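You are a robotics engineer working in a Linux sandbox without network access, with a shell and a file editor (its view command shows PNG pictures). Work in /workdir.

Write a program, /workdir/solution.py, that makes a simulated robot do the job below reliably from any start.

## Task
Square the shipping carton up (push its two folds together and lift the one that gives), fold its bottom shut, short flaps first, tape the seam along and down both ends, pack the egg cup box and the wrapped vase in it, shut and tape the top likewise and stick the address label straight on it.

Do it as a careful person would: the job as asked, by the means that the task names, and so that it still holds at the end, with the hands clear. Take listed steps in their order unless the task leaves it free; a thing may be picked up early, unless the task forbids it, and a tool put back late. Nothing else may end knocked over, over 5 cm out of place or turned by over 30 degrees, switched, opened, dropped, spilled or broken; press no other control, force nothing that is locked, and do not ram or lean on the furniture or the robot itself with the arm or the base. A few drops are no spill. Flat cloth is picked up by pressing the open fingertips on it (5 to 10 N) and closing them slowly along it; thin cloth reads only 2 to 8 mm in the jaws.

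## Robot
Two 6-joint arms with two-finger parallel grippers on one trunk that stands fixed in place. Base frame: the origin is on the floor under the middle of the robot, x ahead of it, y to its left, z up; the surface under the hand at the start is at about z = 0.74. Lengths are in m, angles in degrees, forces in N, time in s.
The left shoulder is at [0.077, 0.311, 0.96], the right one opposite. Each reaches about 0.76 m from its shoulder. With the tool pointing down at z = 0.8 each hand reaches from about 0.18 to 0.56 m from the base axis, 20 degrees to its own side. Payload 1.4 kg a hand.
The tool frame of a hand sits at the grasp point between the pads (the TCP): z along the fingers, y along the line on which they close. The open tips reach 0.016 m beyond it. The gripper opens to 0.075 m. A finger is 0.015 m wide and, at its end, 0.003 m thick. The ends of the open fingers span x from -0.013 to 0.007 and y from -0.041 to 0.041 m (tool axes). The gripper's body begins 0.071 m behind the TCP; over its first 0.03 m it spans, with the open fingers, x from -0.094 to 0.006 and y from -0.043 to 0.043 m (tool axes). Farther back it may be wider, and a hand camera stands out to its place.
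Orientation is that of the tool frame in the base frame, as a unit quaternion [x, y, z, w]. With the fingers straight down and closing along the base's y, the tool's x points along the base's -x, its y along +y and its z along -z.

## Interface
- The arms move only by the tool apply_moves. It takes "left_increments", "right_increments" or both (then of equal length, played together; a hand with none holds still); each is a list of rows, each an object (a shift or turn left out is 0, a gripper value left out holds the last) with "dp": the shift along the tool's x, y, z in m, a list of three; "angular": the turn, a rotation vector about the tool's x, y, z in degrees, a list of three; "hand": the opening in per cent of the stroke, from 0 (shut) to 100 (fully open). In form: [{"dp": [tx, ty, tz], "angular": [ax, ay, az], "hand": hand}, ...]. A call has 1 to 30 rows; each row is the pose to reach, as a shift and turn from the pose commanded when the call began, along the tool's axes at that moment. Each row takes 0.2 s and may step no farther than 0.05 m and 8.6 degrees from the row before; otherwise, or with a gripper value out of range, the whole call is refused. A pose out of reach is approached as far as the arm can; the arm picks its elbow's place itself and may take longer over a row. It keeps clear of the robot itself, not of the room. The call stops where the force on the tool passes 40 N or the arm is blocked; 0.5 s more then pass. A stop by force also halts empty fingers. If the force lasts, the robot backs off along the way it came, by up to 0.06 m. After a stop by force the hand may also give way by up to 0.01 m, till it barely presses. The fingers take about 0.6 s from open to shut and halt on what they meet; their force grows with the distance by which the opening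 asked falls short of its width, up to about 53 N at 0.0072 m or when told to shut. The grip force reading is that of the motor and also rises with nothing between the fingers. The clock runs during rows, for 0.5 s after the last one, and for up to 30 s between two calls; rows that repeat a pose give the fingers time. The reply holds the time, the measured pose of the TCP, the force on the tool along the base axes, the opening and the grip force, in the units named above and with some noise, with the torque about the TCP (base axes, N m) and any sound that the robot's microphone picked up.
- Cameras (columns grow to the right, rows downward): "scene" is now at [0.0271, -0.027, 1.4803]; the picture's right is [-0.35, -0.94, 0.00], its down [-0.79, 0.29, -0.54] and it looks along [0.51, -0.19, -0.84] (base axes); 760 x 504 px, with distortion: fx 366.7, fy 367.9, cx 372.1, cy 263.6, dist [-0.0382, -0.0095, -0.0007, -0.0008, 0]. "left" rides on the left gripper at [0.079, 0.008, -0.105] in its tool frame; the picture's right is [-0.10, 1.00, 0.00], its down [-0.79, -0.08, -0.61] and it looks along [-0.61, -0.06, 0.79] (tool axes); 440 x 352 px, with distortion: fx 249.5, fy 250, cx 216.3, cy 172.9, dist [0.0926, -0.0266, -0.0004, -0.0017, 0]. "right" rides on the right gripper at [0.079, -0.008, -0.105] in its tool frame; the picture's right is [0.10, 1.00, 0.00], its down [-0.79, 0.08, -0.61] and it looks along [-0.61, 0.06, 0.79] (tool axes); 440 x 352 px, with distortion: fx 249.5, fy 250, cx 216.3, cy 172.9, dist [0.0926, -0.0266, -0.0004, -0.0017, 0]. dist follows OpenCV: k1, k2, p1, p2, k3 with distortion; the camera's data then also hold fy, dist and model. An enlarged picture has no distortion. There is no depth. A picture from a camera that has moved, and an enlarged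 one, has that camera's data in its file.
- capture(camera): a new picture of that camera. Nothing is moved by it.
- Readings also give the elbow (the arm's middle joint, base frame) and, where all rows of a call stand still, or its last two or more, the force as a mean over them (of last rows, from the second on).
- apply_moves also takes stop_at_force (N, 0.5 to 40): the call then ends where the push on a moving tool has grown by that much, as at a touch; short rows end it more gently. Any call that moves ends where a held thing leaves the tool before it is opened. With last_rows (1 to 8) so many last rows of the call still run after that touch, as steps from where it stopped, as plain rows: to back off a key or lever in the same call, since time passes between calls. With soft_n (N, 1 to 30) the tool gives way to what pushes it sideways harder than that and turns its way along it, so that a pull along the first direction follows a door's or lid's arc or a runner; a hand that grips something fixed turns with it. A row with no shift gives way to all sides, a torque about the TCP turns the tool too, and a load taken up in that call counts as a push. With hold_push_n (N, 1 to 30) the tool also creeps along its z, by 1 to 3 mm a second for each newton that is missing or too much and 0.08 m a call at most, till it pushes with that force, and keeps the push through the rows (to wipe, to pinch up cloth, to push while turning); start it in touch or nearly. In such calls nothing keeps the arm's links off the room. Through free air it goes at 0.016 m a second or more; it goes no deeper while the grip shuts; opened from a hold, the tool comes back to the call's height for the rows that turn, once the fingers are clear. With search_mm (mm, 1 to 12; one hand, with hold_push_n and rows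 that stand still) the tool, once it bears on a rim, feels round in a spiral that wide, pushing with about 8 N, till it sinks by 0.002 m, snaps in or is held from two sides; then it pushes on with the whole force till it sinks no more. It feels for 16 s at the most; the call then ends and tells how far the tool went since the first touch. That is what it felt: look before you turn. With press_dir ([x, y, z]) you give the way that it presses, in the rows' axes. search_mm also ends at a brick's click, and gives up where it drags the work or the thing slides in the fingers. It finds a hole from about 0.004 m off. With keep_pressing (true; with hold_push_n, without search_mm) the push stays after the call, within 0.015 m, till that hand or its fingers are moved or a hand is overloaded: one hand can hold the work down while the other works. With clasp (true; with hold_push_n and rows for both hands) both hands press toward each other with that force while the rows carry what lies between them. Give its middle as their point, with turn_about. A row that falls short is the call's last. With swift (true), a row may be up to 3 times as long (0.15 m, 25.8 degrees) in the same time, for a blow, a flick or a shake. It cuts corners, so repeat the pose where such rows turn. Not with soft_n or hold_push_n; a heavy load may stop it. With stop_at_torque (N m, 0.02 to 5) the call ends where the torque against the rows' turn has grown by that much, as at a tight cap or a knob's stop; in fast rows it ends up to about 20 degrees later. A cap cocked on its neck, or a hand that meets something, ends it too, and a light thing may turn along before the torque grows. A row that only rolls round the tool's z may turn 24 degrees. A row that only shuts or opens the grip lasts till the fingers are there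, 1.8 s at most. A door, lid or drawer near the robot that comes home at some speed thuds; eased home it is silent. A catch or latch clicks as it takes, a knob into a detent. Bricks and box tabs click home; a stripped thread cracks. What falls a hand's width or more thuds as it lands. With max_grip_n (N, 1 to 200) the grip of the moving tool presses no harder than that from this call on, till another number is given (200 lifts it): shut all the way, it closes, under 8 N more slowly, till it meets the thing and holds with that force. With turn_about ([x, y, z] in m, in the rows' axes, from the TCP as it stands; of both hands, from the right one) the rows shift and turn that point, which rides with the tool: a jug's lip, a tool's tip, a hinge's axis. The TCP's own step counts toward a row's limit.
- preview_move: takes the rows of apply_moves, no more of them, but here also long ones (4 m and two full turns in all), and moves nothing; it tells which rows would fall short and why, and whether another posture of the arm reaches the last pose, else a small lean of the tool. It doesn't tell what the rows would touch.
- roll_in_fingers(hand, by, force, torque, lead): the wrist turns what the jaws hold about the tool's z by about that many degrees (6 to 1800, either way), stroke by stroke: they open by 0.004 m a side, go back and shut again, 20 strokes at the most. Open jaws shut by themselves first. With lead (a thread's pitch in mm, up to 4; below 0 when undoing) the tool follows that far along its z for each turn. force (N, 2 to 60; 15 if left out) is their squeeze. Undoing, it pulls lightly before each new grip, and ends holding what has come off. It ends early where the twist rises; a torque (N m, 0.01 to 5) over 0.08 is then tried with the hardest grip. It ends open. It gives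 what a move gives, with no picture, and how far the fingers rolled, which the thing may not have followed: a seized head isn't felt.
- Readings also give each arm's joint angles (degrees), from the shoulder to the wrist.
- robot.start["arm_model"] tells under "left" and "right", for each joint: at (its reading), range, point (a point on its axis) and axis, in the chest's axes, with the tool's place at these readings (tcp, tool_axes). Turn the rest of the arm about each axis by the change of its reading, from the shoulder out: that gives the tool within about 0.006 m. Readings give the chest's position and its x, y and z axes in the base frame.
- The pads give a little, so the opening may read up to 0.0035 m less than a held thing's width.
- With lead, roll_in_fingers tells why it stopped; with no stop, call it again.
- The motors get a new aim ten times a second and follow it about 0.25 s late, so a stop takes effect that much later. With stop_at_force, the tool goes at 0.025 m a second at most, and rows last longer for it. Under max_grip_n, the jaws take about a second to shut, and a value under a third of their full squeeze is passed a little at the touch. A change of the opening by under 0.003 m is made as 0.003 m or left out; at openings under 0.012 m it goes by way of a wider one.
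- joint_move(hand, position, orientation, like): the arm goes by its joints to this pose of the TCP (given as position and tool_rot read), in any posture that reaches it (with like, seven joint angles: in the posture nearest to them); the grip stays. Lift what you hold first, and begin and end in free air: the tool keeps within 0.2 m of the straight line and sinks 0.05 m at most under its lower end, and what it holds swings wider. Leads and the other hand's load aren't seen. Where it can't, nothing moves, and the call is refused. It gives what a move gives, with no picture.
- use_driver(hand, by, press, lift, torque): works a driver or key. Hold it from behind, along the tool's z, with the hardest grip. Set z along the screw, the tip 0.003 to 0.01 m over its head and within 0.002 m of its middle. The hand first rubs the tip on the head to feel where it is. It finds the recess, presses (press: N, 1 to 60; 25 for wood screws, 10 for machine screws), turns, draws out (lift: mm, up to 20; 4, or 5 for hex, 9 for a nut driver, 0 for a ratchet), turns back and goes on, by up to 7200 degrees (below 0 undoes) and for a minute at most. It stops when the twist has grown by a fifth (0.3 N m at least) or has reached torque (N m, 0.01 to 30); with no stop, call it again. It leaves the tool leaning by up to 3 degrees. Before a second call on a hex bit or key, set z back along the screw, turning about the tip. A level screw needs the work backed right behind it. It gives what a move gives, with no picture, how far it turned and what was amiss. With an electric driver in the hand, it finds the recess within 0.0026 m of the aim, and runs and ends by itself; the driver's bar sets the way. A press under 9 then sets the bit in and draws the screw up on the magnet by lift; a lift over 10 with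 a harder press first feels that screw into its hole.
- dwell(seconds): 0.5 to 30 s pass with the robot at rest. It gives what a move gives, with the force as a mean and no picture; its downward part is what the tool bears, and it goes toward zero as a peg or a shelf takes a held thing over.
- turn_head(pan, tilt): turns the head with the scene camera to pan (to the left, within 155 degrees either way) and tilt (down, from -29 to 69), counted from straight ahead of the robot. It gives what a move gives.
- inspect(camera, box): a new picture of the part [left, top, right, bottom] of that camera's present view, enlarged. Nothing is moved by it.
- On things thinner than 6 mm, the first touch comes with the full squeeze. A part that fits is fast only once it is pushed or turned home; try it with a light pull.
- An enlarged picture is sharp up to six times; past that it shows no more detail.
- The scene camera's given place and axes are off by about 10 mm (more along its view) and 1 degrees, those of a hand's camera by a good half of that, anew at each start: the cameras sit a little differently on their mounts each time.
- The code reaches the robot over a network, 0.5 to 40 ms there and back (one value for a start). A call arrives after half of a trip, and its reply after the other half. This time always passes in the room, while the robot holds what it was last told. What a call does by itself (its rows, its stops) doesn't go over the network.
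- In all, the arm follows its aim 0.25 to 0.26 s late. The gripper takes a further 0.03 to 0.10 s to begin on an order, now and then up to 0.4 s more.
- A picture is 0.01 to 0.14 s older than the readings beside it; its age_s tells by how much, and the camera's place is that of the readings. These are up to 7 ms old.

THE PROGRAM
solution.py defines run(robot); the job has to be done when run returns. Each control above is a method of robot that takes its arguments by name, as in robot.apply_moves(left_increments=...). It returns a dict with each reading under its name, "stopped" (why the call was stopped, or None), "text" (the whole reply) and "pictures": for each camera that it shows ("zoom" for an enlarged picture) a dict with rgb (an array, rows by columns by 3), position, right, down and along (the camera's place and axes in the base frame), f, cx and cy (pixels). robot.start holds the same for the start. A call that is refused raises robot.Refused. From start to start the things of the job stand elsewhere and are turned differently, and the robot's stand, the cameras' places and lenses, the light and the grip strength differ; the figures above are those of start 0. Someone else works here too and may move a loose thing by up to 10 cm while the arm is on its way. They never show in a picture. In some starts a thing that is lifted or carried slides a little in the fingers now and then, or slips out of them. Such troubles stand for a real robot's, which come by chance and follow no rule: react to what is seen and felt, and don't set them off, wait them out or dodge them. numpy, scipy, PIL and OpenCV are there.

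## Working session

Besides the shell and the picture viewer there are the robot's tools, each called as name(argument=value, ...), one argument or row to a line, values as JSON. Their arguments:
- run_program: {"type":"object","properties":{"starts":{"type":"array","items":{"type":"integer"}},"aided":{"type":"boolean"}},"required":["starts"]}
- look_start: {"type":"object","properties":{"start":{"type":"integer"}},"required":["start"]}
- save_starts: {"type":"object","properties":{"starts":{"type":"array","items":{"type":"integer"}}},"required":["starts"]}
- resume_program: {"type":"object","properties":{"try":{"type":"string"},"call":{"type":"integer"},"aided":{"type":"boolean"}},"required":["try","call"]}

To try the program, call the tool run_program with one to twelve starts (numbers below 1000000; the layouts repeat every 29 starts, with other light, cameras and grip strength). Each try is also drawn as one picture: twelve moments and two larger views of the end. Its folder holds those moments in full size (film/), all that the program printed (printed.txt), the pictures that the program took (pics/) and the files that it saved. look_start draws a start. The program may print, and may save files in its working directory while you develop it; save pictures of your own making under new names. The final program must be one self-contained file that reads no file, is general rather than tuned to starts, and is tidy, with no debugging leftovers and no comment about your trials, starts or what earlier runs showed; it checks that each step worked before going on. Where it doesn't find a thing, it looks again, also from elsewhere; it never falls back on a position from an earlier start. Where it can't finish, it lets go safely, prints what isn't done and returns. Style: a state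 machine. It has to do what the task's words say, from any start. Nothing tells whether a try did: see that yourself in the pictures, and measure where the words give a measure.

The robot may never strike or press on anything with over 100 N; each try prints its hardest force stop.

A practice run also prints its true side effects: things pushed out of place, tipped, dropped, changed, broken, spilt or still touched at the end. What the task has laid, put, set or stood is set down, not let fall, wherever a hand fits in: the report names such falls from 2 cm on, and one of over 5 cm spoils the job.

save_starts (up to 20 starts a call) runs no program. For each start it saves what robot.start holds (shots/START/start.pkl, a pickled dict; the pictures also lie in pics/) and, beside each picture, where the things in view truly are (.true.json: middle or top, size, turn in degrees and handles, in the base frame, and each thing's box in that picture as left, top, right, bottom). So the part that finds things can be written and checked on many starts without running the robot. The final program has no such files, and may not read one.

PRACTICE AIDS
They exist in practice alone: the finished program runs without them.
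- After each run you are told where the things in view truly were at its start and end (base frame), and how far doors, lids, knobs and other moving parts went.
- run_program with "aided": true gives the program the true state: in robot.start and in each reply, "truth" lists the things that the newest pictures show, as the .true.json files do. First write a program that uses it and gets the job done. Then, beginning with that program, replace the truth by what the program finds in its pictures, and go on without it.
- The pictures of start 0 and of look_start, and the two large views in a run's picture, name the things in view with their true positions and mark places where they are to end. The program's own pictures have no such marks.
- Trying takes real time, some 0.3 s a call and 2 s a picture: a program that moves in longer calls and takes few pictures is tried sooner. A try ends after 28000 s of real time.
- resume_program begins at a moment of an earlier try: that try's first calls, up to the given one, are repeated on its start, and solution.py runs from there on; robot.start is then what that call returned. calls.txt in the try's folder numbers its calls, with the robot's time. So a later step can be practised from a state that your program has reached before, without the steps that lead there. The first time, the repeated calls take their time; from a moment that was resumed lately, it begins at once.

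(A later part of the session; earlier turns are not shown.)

View /workdir/tmp/m0.png

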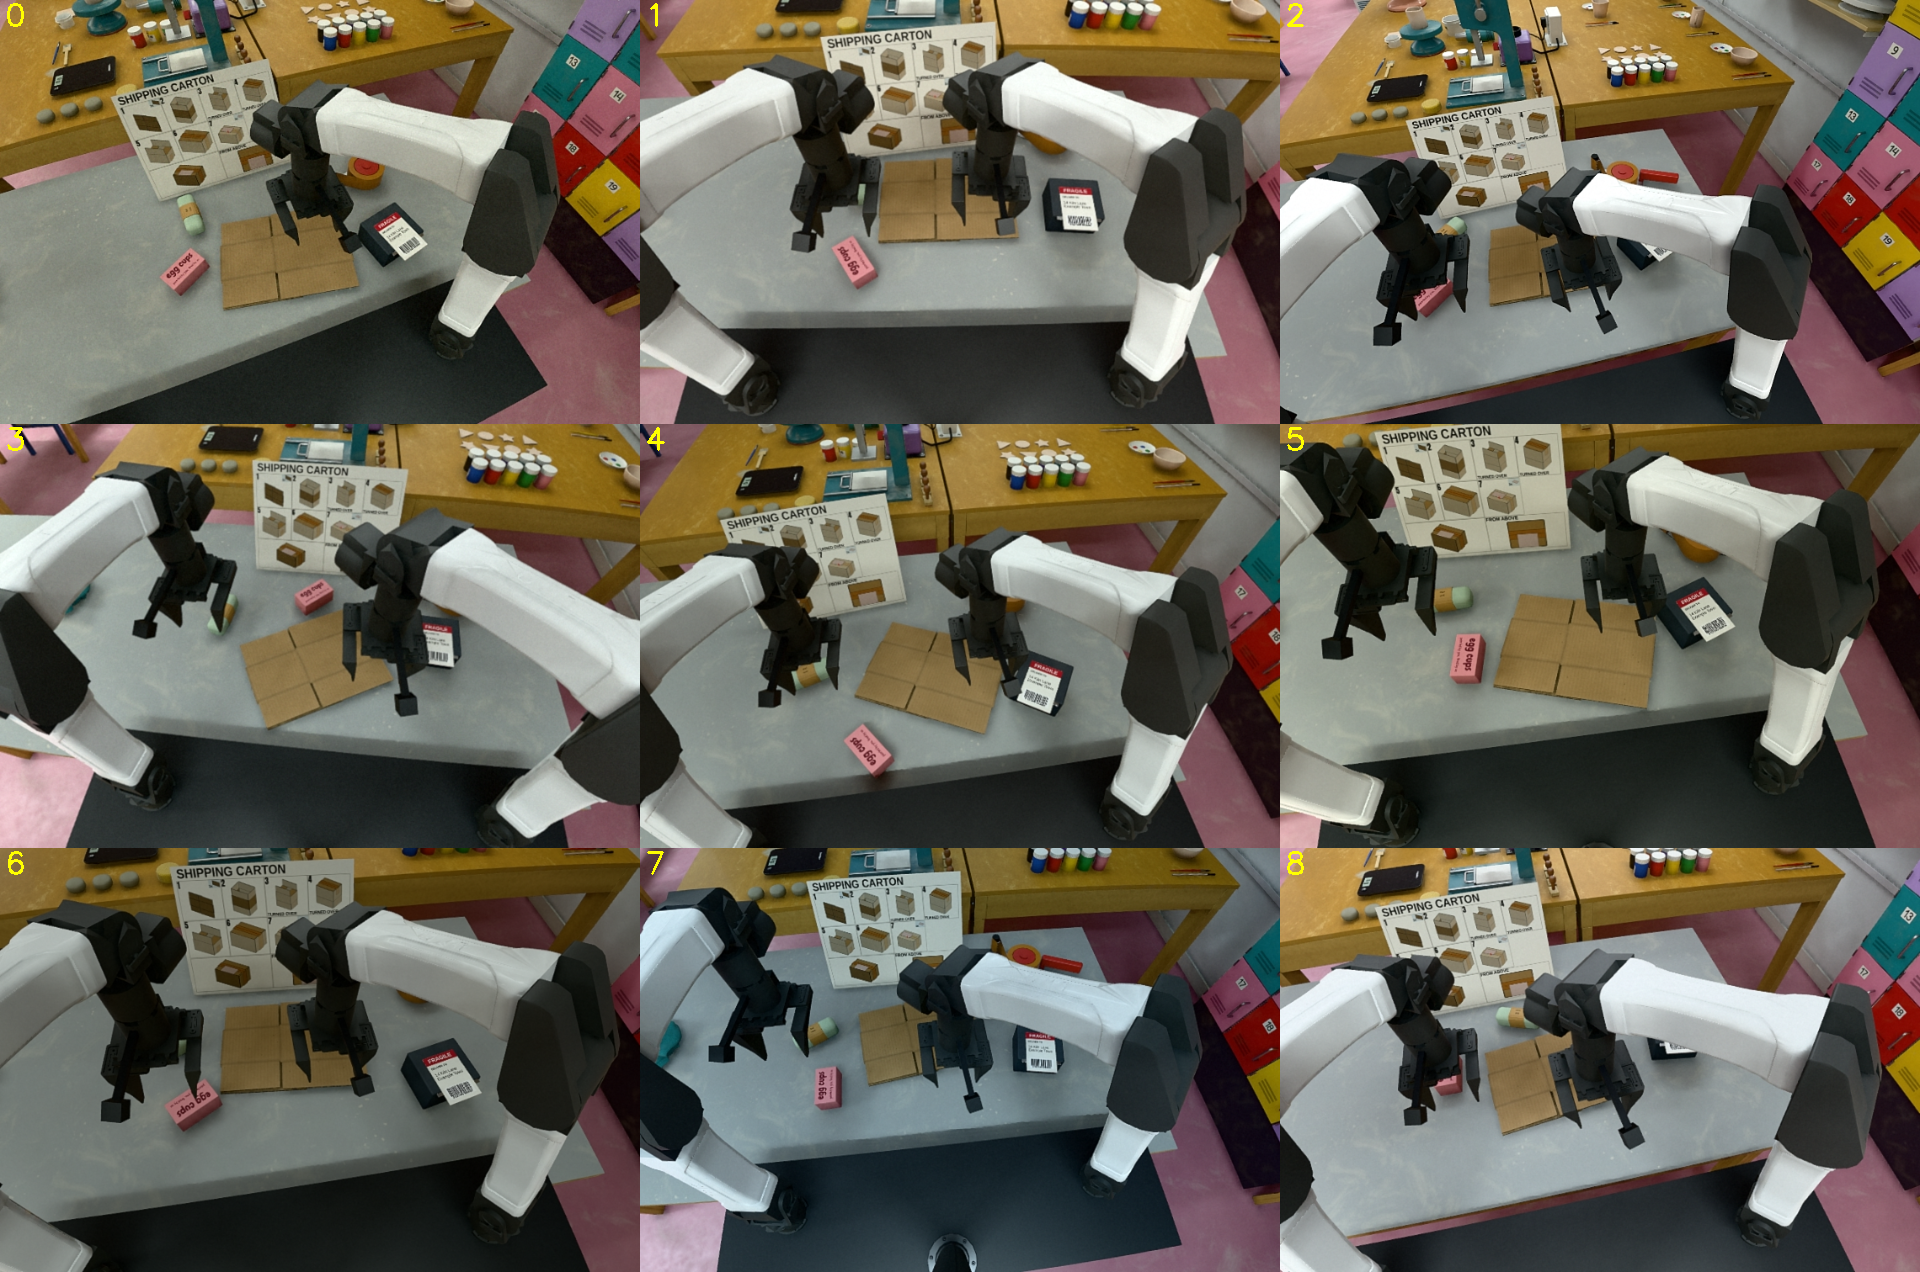

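```bash
cd /workdir; cat > solution.py <<'EOF'
import numpy as np, json, pickle
from scipy.spatial.transform import Rotation as Rot

def run(robot):
    s = robot.start
    print(json.dumps(s.get('truth'), default=str))
    r = robot.joint_move(hand='right', position=[0.15,-0.55,1.05], orientation=[0,1,0,0])
    print(r['text'])
    r = robot.joint_move(hand='left', position=[0.15,0.55,1.05], orientation=[0,1,0,0])
    print(r['text'])
    r = robot.turn_head(pan=-5, tilt=52)
    print(r['text'], list(r['pictures']))
    r = robot.capture(camera='scene')
    print(r['text'])
    T = {t['name']:t for t in r['truth']} if isinstance(r['truth'], list) else {t['name']:t for t in r['truth']['things']}
    print(json.dumps(r['truth'], default=str))
    p = r['pictures']['scene']
    def px(P):
        d=np.array(P)-p['position']; z=d@p['along']
        return p['cx']+p['f']*(d@p['right'])/z, p['cy']+p['f']*(d@p['down'])/z
    def zoom(P,w):
        u,v=px(P); h=w*504/760
        q=robot.inspect(camera='scene', box=[int(u-w/2),int(v-h/2),int(u+w/2),int(v+h/2)])
        print(q['text'], {k:(v.shape if k=='rgb' else v) for k,v in q['pictures']['zoom'].items()})
    zoom([0.74,0.1,0.87],240)
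    zoom([0.74,0.2,0.92],110)
    zoom([0.76,0.0,0.92],110)
    zoom([0.70,0.1,0.82],130)
    zoom([0.6,-0.42,0.77],180)
    zoom([0.33,-0.35,0.8],140)
    zoom([0.41,-0.06,0.75],240)
    zoom([0.52,0.16,0.75],200)
    r=robot.preview_move(right_increments=[{"dp":[-0.5,0.3,0.3],"angular":[0,0,0]}])
    print(r)
EOF
```

```text
(no output)
```

run_program(
  starts=[0],
  aided=true,
)

```text
start 0: the program crashed; ended at 0 s after 1 calls; force stops 0; side effects: none; picture: runs/003_start0/film.png
truly, at the start (base frame, m): shipping carton middle [0.418, -0.008, 0.742], turned -100.0 degrees; egg cup box middle [0.435, 0.176, 0.763], turned -57.0 degrees; shipping carton inside top [0.372, 0.001, 0.813], turned -100.0 degrees; wrapped vase middle [0.605, 0.137, 0.762], turned 7.0 degrees; address label middle [0.317, -0.351, 0.815], turned -76.0 degrees; shipping carton back bottom flap middle [0.305, -0.129, 0.751], turned to 0.0 degrees (shut 90.0, open 0.0); shipping carton back wall middle [0.393, -0.146, 0.751], turned to 178.0 degrees (shut 90.0, open 0.0); shipping carton front bottom flap middle [0.331, 0.008, 0.742], turned to 0.0 degrees (shut 90.0, open 0.0); shipping carton left bottom flap middle [0.34, 0.037, 0.748], turned to 0.0 degrees (shut 90.0, open 0.0); shipping carton back top flap middle [0.48, -0.162, 0.751], turned to 0.0 degrees (shut 90.0, open 0.0); label feeder middle [0.342, -0.344, 0.777], turned -76.0 degrees; shipping carton left wall middle [0.424, 0.022, 0.748], turned to 2.0 degrees (shut 90.0, open 0.0); shipping carton front top flap middle [0.506, -0.024, 0.742], turned to 0.0 degrees (shut 90.0, open 0.0); shipping carton left top flap middle [0.507, 0.006, 0.748], turned to 0.0 degrees (shut 90.0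, open 0.0); red tape gun middle [0.593, -0.413, 0.769], turned 114.0 degrees
truly, at the end (base frame, m): shipping carton middle [0.418, -0.008, 0.742], turned -100.0 degrees; egg cup box middle [0.435, 0.176, 0.763], turned -57.0 degrees; shipping carton inside top [0.372, 0.001, 0.813], turned -100.0 degrees; wrapped vase middle [0.605, 0.137, 0.762], turned 7.0 degrees; address label middle [0.317, -0.351, 0.815], turned -76.0 degrees; shipping carton back bottom flap middle [0.305, -0.129, 0.751], turned to 0.0 degrees (shut 90.0, open 0.0); shipping carton back wall middle [0.393, -0.146, 0.751], turned to 178.0 degrees (shut 90.0, open 0.0); shipping carton front bottom flap middle [0.331, 0.008, 0.742], turned to 0.0 degrees (shut 90.0, open 0.0); shipping carton left bottom flap middle [0.34, 0.037, 0.748], turned to 0.0 degrees (shut 90.0, open 0.0); shipping carton back top flap middle [0.48, -0.162, 0.751], turned to 0.0 degrees (shut 90.0, open 0.0); label feeder middle [0.342, -0.344, 0.777], turned -76.0 degrees; shipping carton left wall middle [0.424, 0.022, 0.748], turned to 2.0 degrees (shut 90.0, open 0.0); shipping carton front top flap middle [0.506, -0.024, 0.742], turned to 0.0 degrees (shut 90.0, open 0.0); shipping carton left top flap middle [0.507, 0.006, 0.748], turned to 0.0 degrees (shut 90.0, open 0.0); red tape gun middle [0.593, -0.413, 0.769], turned 114.0 degrees
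truly, parts that move: shipping carton back bottom flap turns from 90 (shut) to 0 (open) degrees: 0 at the start, 0 to 0 on the way, 0 at the end; shipping carton back wall turns from 90 (shut) to 0 (open) degrees: 178 at the start, 178 to 178 on the way, 178 at the end; shipping carton front bottom flap turns from 90 (shut) to 0 (open) degrees: 0 at the start, 0 to 0 on the way, 0 at the end; shipping carton left bottom flap turns from 90 (shut) to 0 (open) degrees: 0 at the start, 0 to 0 on the way, 0 at the end; shipping carton back top flap turns from 90 (shut) to 0 (open) degrees: 0 at the start, 0 to 0 on the way, 0 at the end; shipping carton left wall turns from 90 (shut) to 0 (open) degrees: 2 at the start, 2 to 2 on the way, 2 at the end; shipping carton front top flap turns from 90 (shut) to 0 (open) degrees: 0 at the start, 0 to 0 on the way, 0 at the end; shipping carton left top flap turns from 90 (shut) to 0 (open) degrees: 0 at the start, 0 to 0 on the way, 0 at the end
t_open": [90.0, 0.0]}, {"name": "shipping carton back wall", "centre": [0.393, -0.146, 0.751], "moves": "turns", "axis": [-0.98, 0.18, 0.0], "pivot": [0.375, -0.244, 0.749], "now": 178.0, "shut_open": [90.0, 0.0]}, {"name": "shipping carton front bottom flap", "centre": [0.331, 0.008, 0.742], "handles": [[0.31, 0.045, 0.742]], "moves": "turns", "axis": [0.18, 0.98, 0.0], "pivot": [0.366, 0.002, 0.742], "now": 0.0, "shut_open": [90.0, 0.0]}, {"name": "shipping carton left bottom flap", "centre": [0.34, 0.037, 0.748], "handles": [[0.309, 0.02, 0.749]], "moves": "turns", "axis": [-0.18, -0.98, 0.03], "pivot": [0.375, 0.031, 0.748], "now": 0.0, "shut_open": [90.0, 0.0]}, {"name": "shipping carton back top flap", "centre": [0.48, -0.162, 0.751], "handles": [[0.507, -0.167, 0.751]], "moves": "turns",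 "axis": [0.18, 0.98, 0.0], "pivot": [0.445, -0.155, 0.751], "now": 0.0, "shut_open": [90.0, 0.0]}, {"name": "label feeder", "centre": [0.342, -0.344, 0.777], "size": [0.12, 0.118, 0.075], "yaw": -76.0, "tilt": 0, "foot_top_z": [0.74, 0.815]}, {"name": "shipping carton left wall", "centre": [0.424, 0.022, 0.748], "moves": "turns", "axis": [-0.98, 0.18, 0.0], "pivot": [0.411, -0.047, 0.749], "now": 2.0, "shut_open": [90.0, 0.0]}, {"name": "shipping carton front top flap", "centre": [0.506, -0.024, 0.742], "handles": [[0.532, -0.029, 0.742]], "moves": "turns", "axis": [-0.18, -0.98, 0.0], "pivot": [0.471, -0.018, 0.742], "now": 0.0, "shut_open": [90.0, 0.0]}, {"name": "shipping carton left top flap", "centre": [0.507, 0.006, 0.748], "handles": [[0.534, 0.001, 0.748]], "moves": "turns", "axis": [0.18, 0.98, -0.03], "pivot": [0.472, 0.013, 0.748], "now": 0.0, "shut_open": [90.0, 0.0]}, {"name": "red tape gun", "centre": [0.593, -0.413, 0.769], "size": [0.307, 0.125, 0.058], "yaw": 114.0, "tilt": 0, "foot_top_z": [0.74, 0.798], "handles": [[0.647, -0.492, 0.769]]}]
Traceback (most recent call last):
  File "solution.py", line 7, in run
    r = robot.joint_move(hand='right', position=[0.15,-0.55,1.05], orientation=[0,1,0,0])
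Refused: it found no way there; nothing moved
```

```bash
cd /workdir; mkdir -p dev; cat > dev/kin.py <<'EOF'
import numpy as np, pickle
from scipy.spatial.transform import Rotation as Rot
def rotv(a,deg):
    a=np.asarray(a,float); a=a/np.linalg.norm(a); t=np.radians(deg)
    K=np.array([[0,-a[2],a[1]],[a[2],0,-a[0]],[-a[1],a[0],0]])
    return np.eye(3)+np.sin(t)*K+(1-np.cos(t))*K@K
class Arm:
    def __init__(s,start,hand):
        m=start['arm_model'][hand]; k=[0,1,3,4,5,6]
        s.at=np.array(m['at'])[k]; s.rng=np.array(m['range'])[k]
        s.pt=np.array(m['point'])[k]+np.array(start['chest position']); s.ax=np.array(m['axis'])[k]
        s.tcp=np.array(m['tcp'])+np.array(start['chest position']); s.R=np.array(m['tool_axes']).T
        u,_,v=np.linalg.svd(s.R); s.R=u@v
    def chain(s,q):
        R=np.eye(3); t=np.zeros(3); P=[];A=[]
        for i in range(6):
            P.append(R@s.pt[i]+t); A.append(R@s.ax[i])
            r=rotv(s.ax[i],q[i]-s.at[i]); t=R@(s.pt[i]-r@s.pt[i])+t; R=R@r
        return R@s.tcp+t,R@s.R,np.array(P),np.array(A)
    def ik(s,p,R,q0=None,it=60):
        q=np.array(s.at if q0 is None else q0,float)
        for _ in range(it):
            pp,RR,P,A=s.chain(q)
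            e=np.r_[p-pp,0.2*Rot.from_matrix(R@RR.T).as_rotvec()]
            if np.linalg.norm(e)<1e-5: break
            J=np.vstack([np.cross(A,pp-P).T,0.2*A.T])
            d=np.degrees(np.linalg.solve(J.T@J+1e-5*np.eye(6),J.T@e))
            d*=min(1,20/np.abs(d).max())
            q=np.clip(q+d,s.rng[:,0],s.rng[:,1])
        return q,np.linalg.norm(e)
if __name__=='__main__':
    st=pickle.load(open('/workdir/shots/0/start.pkl','rb'))
    np.set_printoptions(precision=4,suppress=True,linewidth=150)
    for h in('left','right'):
        a=Arm(st,h)
        p,R,P,A=a.chain([0,0,90,0,90,0]); print(h,p,R,P,A,sep='\n')
    for k in (1,2,3,4):
        s2=pickle.load(open(f'/workdir/shots/{k}/start.pkl','rb'))
        a=Arm(s2,'right'); print(a.chain([0,0,90,0,90,0])[0], a.rng.ravel())
    a=Arm(st,'right'); D=np.diag([-1.,1,-1])
    for z in (0.75,0.85,0.9,0.95,1.0,1.02):
        print(z,[ (round(r,2)) for r in np.arange(0.05,0.8,0.025) if a.ik(np.array([0.06+r,-0.3,z]),D)[1]<1e-3])
EOF
python3 dev/kin.py | sed 's/np.float64//g'
```

```text
left
[0.565  0.2997 1.2403]
[[ 0.0001  0.0001  1.    ]
 [-0.0001  1.     -0.0001]
 [-1.     -0.0001  0.0001]]
[[0.0597 0.2997 0.9193]
 [0.0796 0.2997 0.9602]
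 [0.0797 0.2997 1.2242]
 [0.3247 0.2997 1.2842]
 [0.3987 0.2996 1.3238]
 [0.434  0.2996 1.2842]]
[[ 0.      0.     -1.    ]
 [ 0.0001  1.      0.    ]
 [ 0.0001  1.      0.    ]
 [ 0.0001  1.     -0.    ]
 [-0.      0.      1.    ]
 [-1.      0.0001 -0.0001]]
right
[ 0.565  -0.3004  1.2403]
[[ 0.0001  0.0001  1.    ]
 [-0.0001  1.     -0.0001]
 [-1.     -0.0001  0.0001]]
[[ 0.0597 -0.3003  0.9193]
 [ 0.0797 -0.3003  0.9602]
 [ 0.0797 -0.3003  1.2242]
 [ 0.3247 -0.3003  1.2842]
 [ 0.3987 -0.3003  1.3237]
 [ 0.434  -0.3003  1.2842]]
[[ 0.      0.      1.    ]
 [ 0.0001  1.      0.    ]
 [ 0.0001  1.      0.    ]
 [ 0.0001  1.      0.    ]
 [ 0.0001 -0.     -1.    ]
 [ 1.     -0.      0.0001]]
[ 0.5652 -0.2998  1.24  ] [-148.  173.  -88.  118.    2.  175.  -88.   88.    2.  178. -118.  118.]
[ 0.5655 -0.3004  1.2399] [-148.  173.  -88.  118.    2.  175.  -88.   88.    2.  178. -118.  118.]
[ 0.5654 -0.2998  1.2397] [-148.  173.  -88.  118.    2.  175.  -88.   88.    2.  178. -118.  118.]
[ 0.5654 -0.2998  1.24  ] [-148.  173.  -88.  118.    2.  175.  -88.   88.    2.  178. -118.  118.]
0.75 [(0.08), (0.1), (0.13), (0.15), (0.18), (0.2), (0.23), (0.25), (0.28), (0.3), (0.33), (0.35), (0.38), (0.4), (0.43), (0.45), (0.48)]
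0.85 [(0.05), (0.08), (0.1), (0.13), (0.15), (0.18), (0.2), (0.23), (0.25), (0.28), (0.3), (0.33), (0.35), (0.38), (0.4), (0.43), (0.45)]
0.9 [(0.05), (0.08), (0.1), (0.13), (0.15), (0.18), (0.2), (0.23), (0.25), (0.28), (0.3), (0.33), (0.35), (0.38), (0.4), (0.43), (0.45)]
0.95 [(0.05), (0.08), (0.1), (0.13), (0.15), (0.18), (0.2), (0.23), (0.25), (0.28), (0.3), (0.33), (0.35), (0.38), (0.4)]
1.0 [(0.1), (0.13), (0.15), (0.18), (0.2), (0.23), (0.25), (0.28), (0.3), (0.33), (0.35)]
1.02 [(0.15), (0.18), (0.2), (0.23), (0.25), (0.28), (0.3)]
```

```bash
cd /workdir; python3 - <<'EOF'
s=open('solution.py').read()
s=s.replace("    print(json.dumps(s.get('truth'), default=str))\n","")
s=s.replace("position=[0.15,-0.55,1.05], orientation=[0,1,0,0]","position=[0.12,-0.58,0.98], orientation=list(Rot.from_matrix(Rot.from_euler('z',-70,degrees=True).as_matrix()@np.diag([-1.,1,-1])).as_quat())")
s=s.replace("position=[0.15,0.55,1.05], orientation=[0,1,0,0]","position=[0.12,0.58,0.98], orientation=list(Rot.from_matrix(Rot.from_euler('z',70,degrees=True).as_matrix()@np.diag([-1.,1,-1])).as_quat())")
s=s.replace("    print(json.dumps(r['truth'], default=str))\n","")
s=s.replace("    T = {t['name']:t for t in r['truth']} if isinstance(r['truth'], list) else {t['name']:t for t in r['truth']['things']}\n","")
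open('solution.py','w').write(s)
EOF
```

```text
(no output)
```

run_program(
  starts=[0],
  aided=true,
)

```text
start 0: the program ran to its end; ended at 5 s after 13 calls; force stops 0; side effects: none; picture: runs/004_start0/film.png
truly, at the start (base frame, m): shipping carton middle [0.418, -0.008, 0.742], turned -100.0 degrees; egg cup box middle [0.435, 0.176, 0.763], turned -57.0 degrees; shipping carton inside top [0.372, 0.001, 0.813], turned -100.0 degrees; wrapped vase middle [0.605, 0.137, 0.762], turned 7.0 degrees; address label middle [0.317, -0.351, 0.815], turned -76.0 degrees; shipping carton back bottom flap middle [0.305, -0.129, 0.751], turned to 0.0 degrees (shut 90.0, open 0.0); shipping carton back wall middle [0.393, -0.146, 0.751], turned to 178.0 degrees (shut 90.0, open 0.0); shipping carton front bottom flap middle [0.331, 0.008, 0.742], turned to 0.0 degrees (shut 90.0, open 0.0); shipping carton left bottom flap middle [0.34, 0.037, 0.748], turned to 0.0 degrees (shut 90.0, open 0.0); shipping carton back top flap middle [0.48, -0.162, 0.751], turned to 0.0 degrees (shut 90.0, open 0.0); label feeder middle [0.342, -0.344, 0.777], turned -76.0 degrees; shipping carton left wall middle [0.424, 0.022, 0.748], turned to 2.0 degrees (shut 90.0, open 0.0); shipping carton front top flap middle [0.506, -0.024, 0.742], turned to 0.0 degrees (shut 90.0, open 0.0); shipping carton left top flap middle [0.507, 0.006, 0.748], turned to 0.0 degrees (shut 90.0, open 0.0); red tape gun middle [0.593, -0.413, 0.769], turned 114.0 degrees
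truly, at the end (base frame, m): shipping carton middle [0.418, -0.008, 0.742], turned -100.0 degrees; egg cup box middle [0.435, 0.176, 0.763], turned -57.0 degrees; shipping carton inside top [0.372, 0.001, 0.813], turned -100.0 degrees; wrapped vase middle [0.605, 0.137, 0.762], turned 7.0 degrees; address label middle [0.317, -0.351, 0.815], turned -76.0 degrees; label feeder middle [0.342, -0.344, 0.777], turned -76.0 degrees
truly, parts that move: shipping carton back bottom flap turns from 90 (shut) to 0 (open) degrees: 0 at the start, 0 to 0 on the way, 0 at the end; shipping carton back wall turns from 90 (shut) to 0 (open) degrees: 178 at the start, 178 to 178 on the way, 178 at the end; shipping carton front bottom flap turns from 90 (shut) to 0 (open) degrees: 0 at the start, 0 to 0 on the way, 0 at the end; shipping carton left bottom flap turns from 90 (shut) to 0 (open) degrees: 0 at the start, 0 to 0 on the way, 0 at the end; shipping carton back top flap turns from 90 (shut) to 0 (open) degrees: 0 at the start, 0 to 0 on the way, 0 at the end; shipping carton left wall turns from 90 (shut) to 0 (open) degrees: 2 at the start, 2 to 2 on the way, 2 at the end; shipping carton front top flap turns from 90 (shut) to 0 (open) degrees: 0 at the start, 0 to 0 on the way, 0 at the end; shipping carton left top flap turns from 90 (shut) to 0 (open) degrees: 0 at the start, 0 to 0 on the way, 0 at the end
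y': 490.6, 'age_s': 0.037, 'rgb': (505, 760, 3)}
4.11 times; it has an f, cx and cy of its own {'position': array([ 0.038 , -0.0075,  1.4875]), 'right': array([-0.0887, -0.9961,  0.    ]), 'down': array([-0.7857,  0.0699, -0.6147]), 'along': array([ 0.6122, -0.0545, -0.7888]), 'f': 1507.4, 'cx': -213.6, 'cy': 302.3, 'age_s': 0.034, 'rgb': (505, 760, 3)}
5.22 times; it has an f, cx and cy of its own {'position': array([ 0.038 , -0.0075,  1.4875]), 'right': array([-0.0887, -0.9961,  0.    ]), 'down': array([-0.7857,  0.0699, -0.6147]), 'along': array([ 0.6123, -0.0545, -0.7888]), 'f': 1914.4, 'cx': -450.0, 'cy': -191.0, 'age_s': 0.031, 'rgb': (505, 760, 3)}
3.13 times; it has an f, cx and cy of its own {'position': array([ 0.038 , -0.0075,  1.4875]), 'right': array([-0.0887, -0.9961,  0.    ]), 'down': array([-0.7857,  0.0699, -0.6147]), 'along': array([ 0.6123, -0.0545, -0.7888]), 'f': 1147.1, 'cx': 354.2, 'cy': 27.9, 'age_s': 0.018, 'rgb': (505, 760, 3)}
3.75 times; it has an f, cx and cy of its own {'position': array([ 0.038 , -0.0075,  1.4875]), 'right': array([-0.0887, -0.9961,  0.    ]), 'down': array([-0.7857,  0.0699, -0.6147]), 'along': array([ 0.6123, -0.0545, -0.7888]), 'f': 1374.4, 'cx': 718.7, 'cy': 115.4, 'age_s': 0.048, 'rgb': (505, 760, 3)}
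{'stopped': None, 'text': 'right hand would fall short: row 1 (row 1: joint 4 at its end (1 is at the shoulder); short by 0.415 m and 0.0 degrees; no clear posture reaches the last pose from here)', 'right hand would fall short': 'row 1 (row 1: joint 4 at its end (1 is at the shoulder); short by 0.415 m and 0.0 degrees; no clear posture reaches the last pose from here)', 'truth': [{'name': 'shipping carton', 'centre': [0.418, -0.008, 0.742], 'size': [0.2, 0.106, 0.004], 'yaw': -100.0, 'tilt': 0, 'foot_top_z': [0.74, 0.743]}, {'name': 'egg cup box', 'centre': [0.435, 0.176, 0.763], 'size': [0.1, 0.054, 0.046], 'yaw': -57.0, 'tilt': 0, 'foot_top_z': [0.74, 0.786]}, {'name': 'shipping carton inside', 'top': [0.372, 0.001, 0.813], 'size': [0.188, 0.128], 'yaw': -100.0}, {'name': 'wrapped vase', 'centre': [0.605, 0.137, 0.762], 'size': [0.125, 0.046, 0.044], 'yaw': 7.0, 'tilt': 0, 'foot_top_z': [0.74, 0.784]}, {'name': 'address label', 'centre': [0.317, -0.351, 0.815], 'size': [0.076, 0.114, 0.0], 'yaw': -76.0, 'tilt': 0, 'foot_top_z': [0.814, 0.816]}, {'name': 'label feeder', 'centre': [0.342, -0.344, 0.777], 'size': [0.12, 0.118, 0.075], 'yaw': -76.0, 'tilt': 0, 'foot_top_z': [0.74, 0.815]}], 'pictures': {}}
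```

```bash
cd /workdir/runs/004_start0; ls -R . | head -60; cat calls.txt; head -c 2500 printed.txt
```

```text
.:
calls.txt
film
film.png
pics
printed.txt
solution.py

./film:
00_0s.png
01_0s.png
02_0s.png
03_4s.png
04_4s.png
05_4s.png
06_4s.png
07_4s.png
08_4s.png
09_5s.png
10_5s.png
11_5s.png

./pics:
000_left.json
000_left.png
000_right.json
000_right.png
000_scene.json
000_scene.png
004_scene.json
004_scene.png
005_zoom.json
005_zoom.png
006_zoom.json
006_zoom.png
007_zoom.json
007_zoom.png
008_zoom.json
008_zoom.png
009_zoom.json
009_zoom.png
010_zoom.json
010_zoom.png
011_zoom.json
011_zoom.png
012_zoom.json
012_zoom.png
1 1.9 s joint_move
2 3.2 s joint_move
3 4.4 s turn_head
4 4.4 s capture
5 4.4 s inspect
6 4.5 s inspect
7 4.5 s inspect
8 4.5 s inspect
9 4.5 s inspect
10 4.6 s inspect
11 4.6 s inspect
12 4.6 s inspect
13 4.7 s preview_move
time_s: 1.9
left_position: [0.2655, 0.4572, 1.0144]
left_tool_rot: [-0.006, 1.0, 0.003, -0.001]
left_ft_force: [-0.8, 1.3, 0.1]
left_wrist_torque: [-0.01, 0.01, -0.02]
left_width: 0.075
left_grasp_force: 0.1
left_joint angles: [-32.2, 5.4, 0.0, 91.1, 83.4, 90.3, -31.5]
left_elbow: [0.0982, 0.324, 1.2231]
right_position: [0.1202, -0.5809, 0.9821]
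right_tool_rot: [0.581, 0.814, -0.008, 0.006]
right_ft_force: [0.1, 0.7, -0.1]
right_wrist_torque: [0.01, 0.03, -0.03]
right_width: 0.075
right_grasp_force: 0.0
right_joint angles: [-76.8, 11.8, 0.0, 90.8, 76.3, 90.3, -5.8]
right_elbow: [0.0771, -0.372, 1.2178]
chest position: [-0.0003, -0.0003, 0.9602]
chest axes: [[1.0, -0.0001, 0.0], [0.0001, 1.0, 0.0], [0.0, 0.0, 1.0]]
head pan, tilt: [-20.3, 57.2]
time_s: 3.2
left_position: [0.116, 0.5746, 0.9802]
left_tool_rot: [-0.561, 0.828, -0.002, -0.008]
left_ft_force: [-0.5, -1.3, -1.0]
left_wrist_torque: [0.0, 0.03, -0.02]
left_width: 0.075
left_grasp_force: 0.1
left_joint angles: [-76.9, 12.0, 0.0, 91.4, 77.4, 90.4, -8.6]
left_elbow: [0.077, 0.373, 1.2178]
right_position: [0.1198, -0.5806, 0.9821]
right_tool_rot: [0.577, 0.817, -0.007, 0.004]
right_ft_force: [-2.0, 1.2, -1.5]
right_wrist_torque: [-0.04, 0.02, -0.01]
right_width: 0.075
right_grasp_force: 0.0
right_joint angles: [-76.9, 11.9, 0.0, 90.8, 76.4, 90.3, -6.4]
right_elbow: [0.0771, -0.372, 1.2178]
chest position: [-0.0003, -0.0003, 0.9602]
chest axes: [[1.0, 0.0001, 0.0], [-0.0001, 1.0, 0.0], [0.0, 0.0, 1.0]]
head pan, tilt: [-20.3, 57.2]
time_s: 4.4
left_position: [0.1164, 0.5748, 0.9802]
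left_tool_rot: [-0.568, 0.823, -0.003, -0.007]
left_ft_force: [-0.5, -1.7, -0.6]
left_wrist_torque: [-0.01, 0.03, -0.01]
left_width: 0.075
left_grasp_force: 0.1
left_joint angles: [-77.0, 12.0, 0.0, 91.4, 77.3, 90.3, -7.7]
left_elbow: [0.077, 0.373, 1.2178]
right_position: [0.1197, -0.5806, 0.9822]
right_tool_rot: [0.577, 0.817, -0.007, 0.004]
right_ft_force: [-1.3, 0.7, -0.3]
right_wrist_torque: [-0.04, -0.01, -0.02]
right_width: 0.075
right_grasp_force: 0.1
right_joint angles: [-76.9, 11.9, 0.0, 90.8, 76.4, 90.3, -6.4]
right_elbow: [0.0771, -0.372, 1.2178]
chest position: [-0.0003, -0.0003, 0.9602]
chest axes: [[1.0, 0.0, 0.0], [0.0, 1.0, 0.0], [0.0, 0.0, 1.0]]
head pan, tilt: [-5.1, 52.1] []
taken
3.12 times; it has an f, cx and cy of its own {'position': array([ 0.038 , -0.0075,  1.4875]), 'right': array([-0.0887, -0.9961,  0.    ]), 'down': array([-0.7857,  0.07  , -0.6147]), 'along': array([ 0.6122, -0.0545, -0.7888])
```

```bash
cd /workdir; cat > dev/mont.py <<'EOF'
import sys,cv2,numpy as np
# usage: mont.py out cols width files...
out,cols,w=sys.argv[1],int(sys.argv[2]),int(sys.argv[3])
ims=[]
for f in sys.argv[4:]:
    im=cv2.imread(f); h=int(im.shape[0]*w/im.shape[1]); im=cv2.resize(im,(w,h),interpolation=cv2.INTER_AREA if w<im.shape[1] else cv2.INTER_CUBIC)
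    cv2.putText(im,f.split('/')[-1][:-4],(4,14),0,0.5,(0,255,255),1); ims.append(im)
H=max(i.shape[0] for i in ims)
ims=[cv2.copyMakeBorder(i,0,H-i.shape[0],0,0,0) for i in ims]
while len(ims)%cols: ims.append(np.zeros_like(ims[0]))
cv2.imwrite(out,np.vstack([np.hstack(ims[i:i+cols]) for i in range(0,len(ims),cols)]))
EOF
P=runs/004_start0/pics; python3 dev/mont.py tmp/a.png 2 760 $P/005_zoom.png $P/006_zoom.png $P/007_zoom.png $P/008_zoom.png;  python3 dev/mont.py tmp/b.png 2 760 $P/004_scene.png $P/009_zoom.png $P/010_zoom.png $P/011_zoom.png
```

```text
(no output)
```

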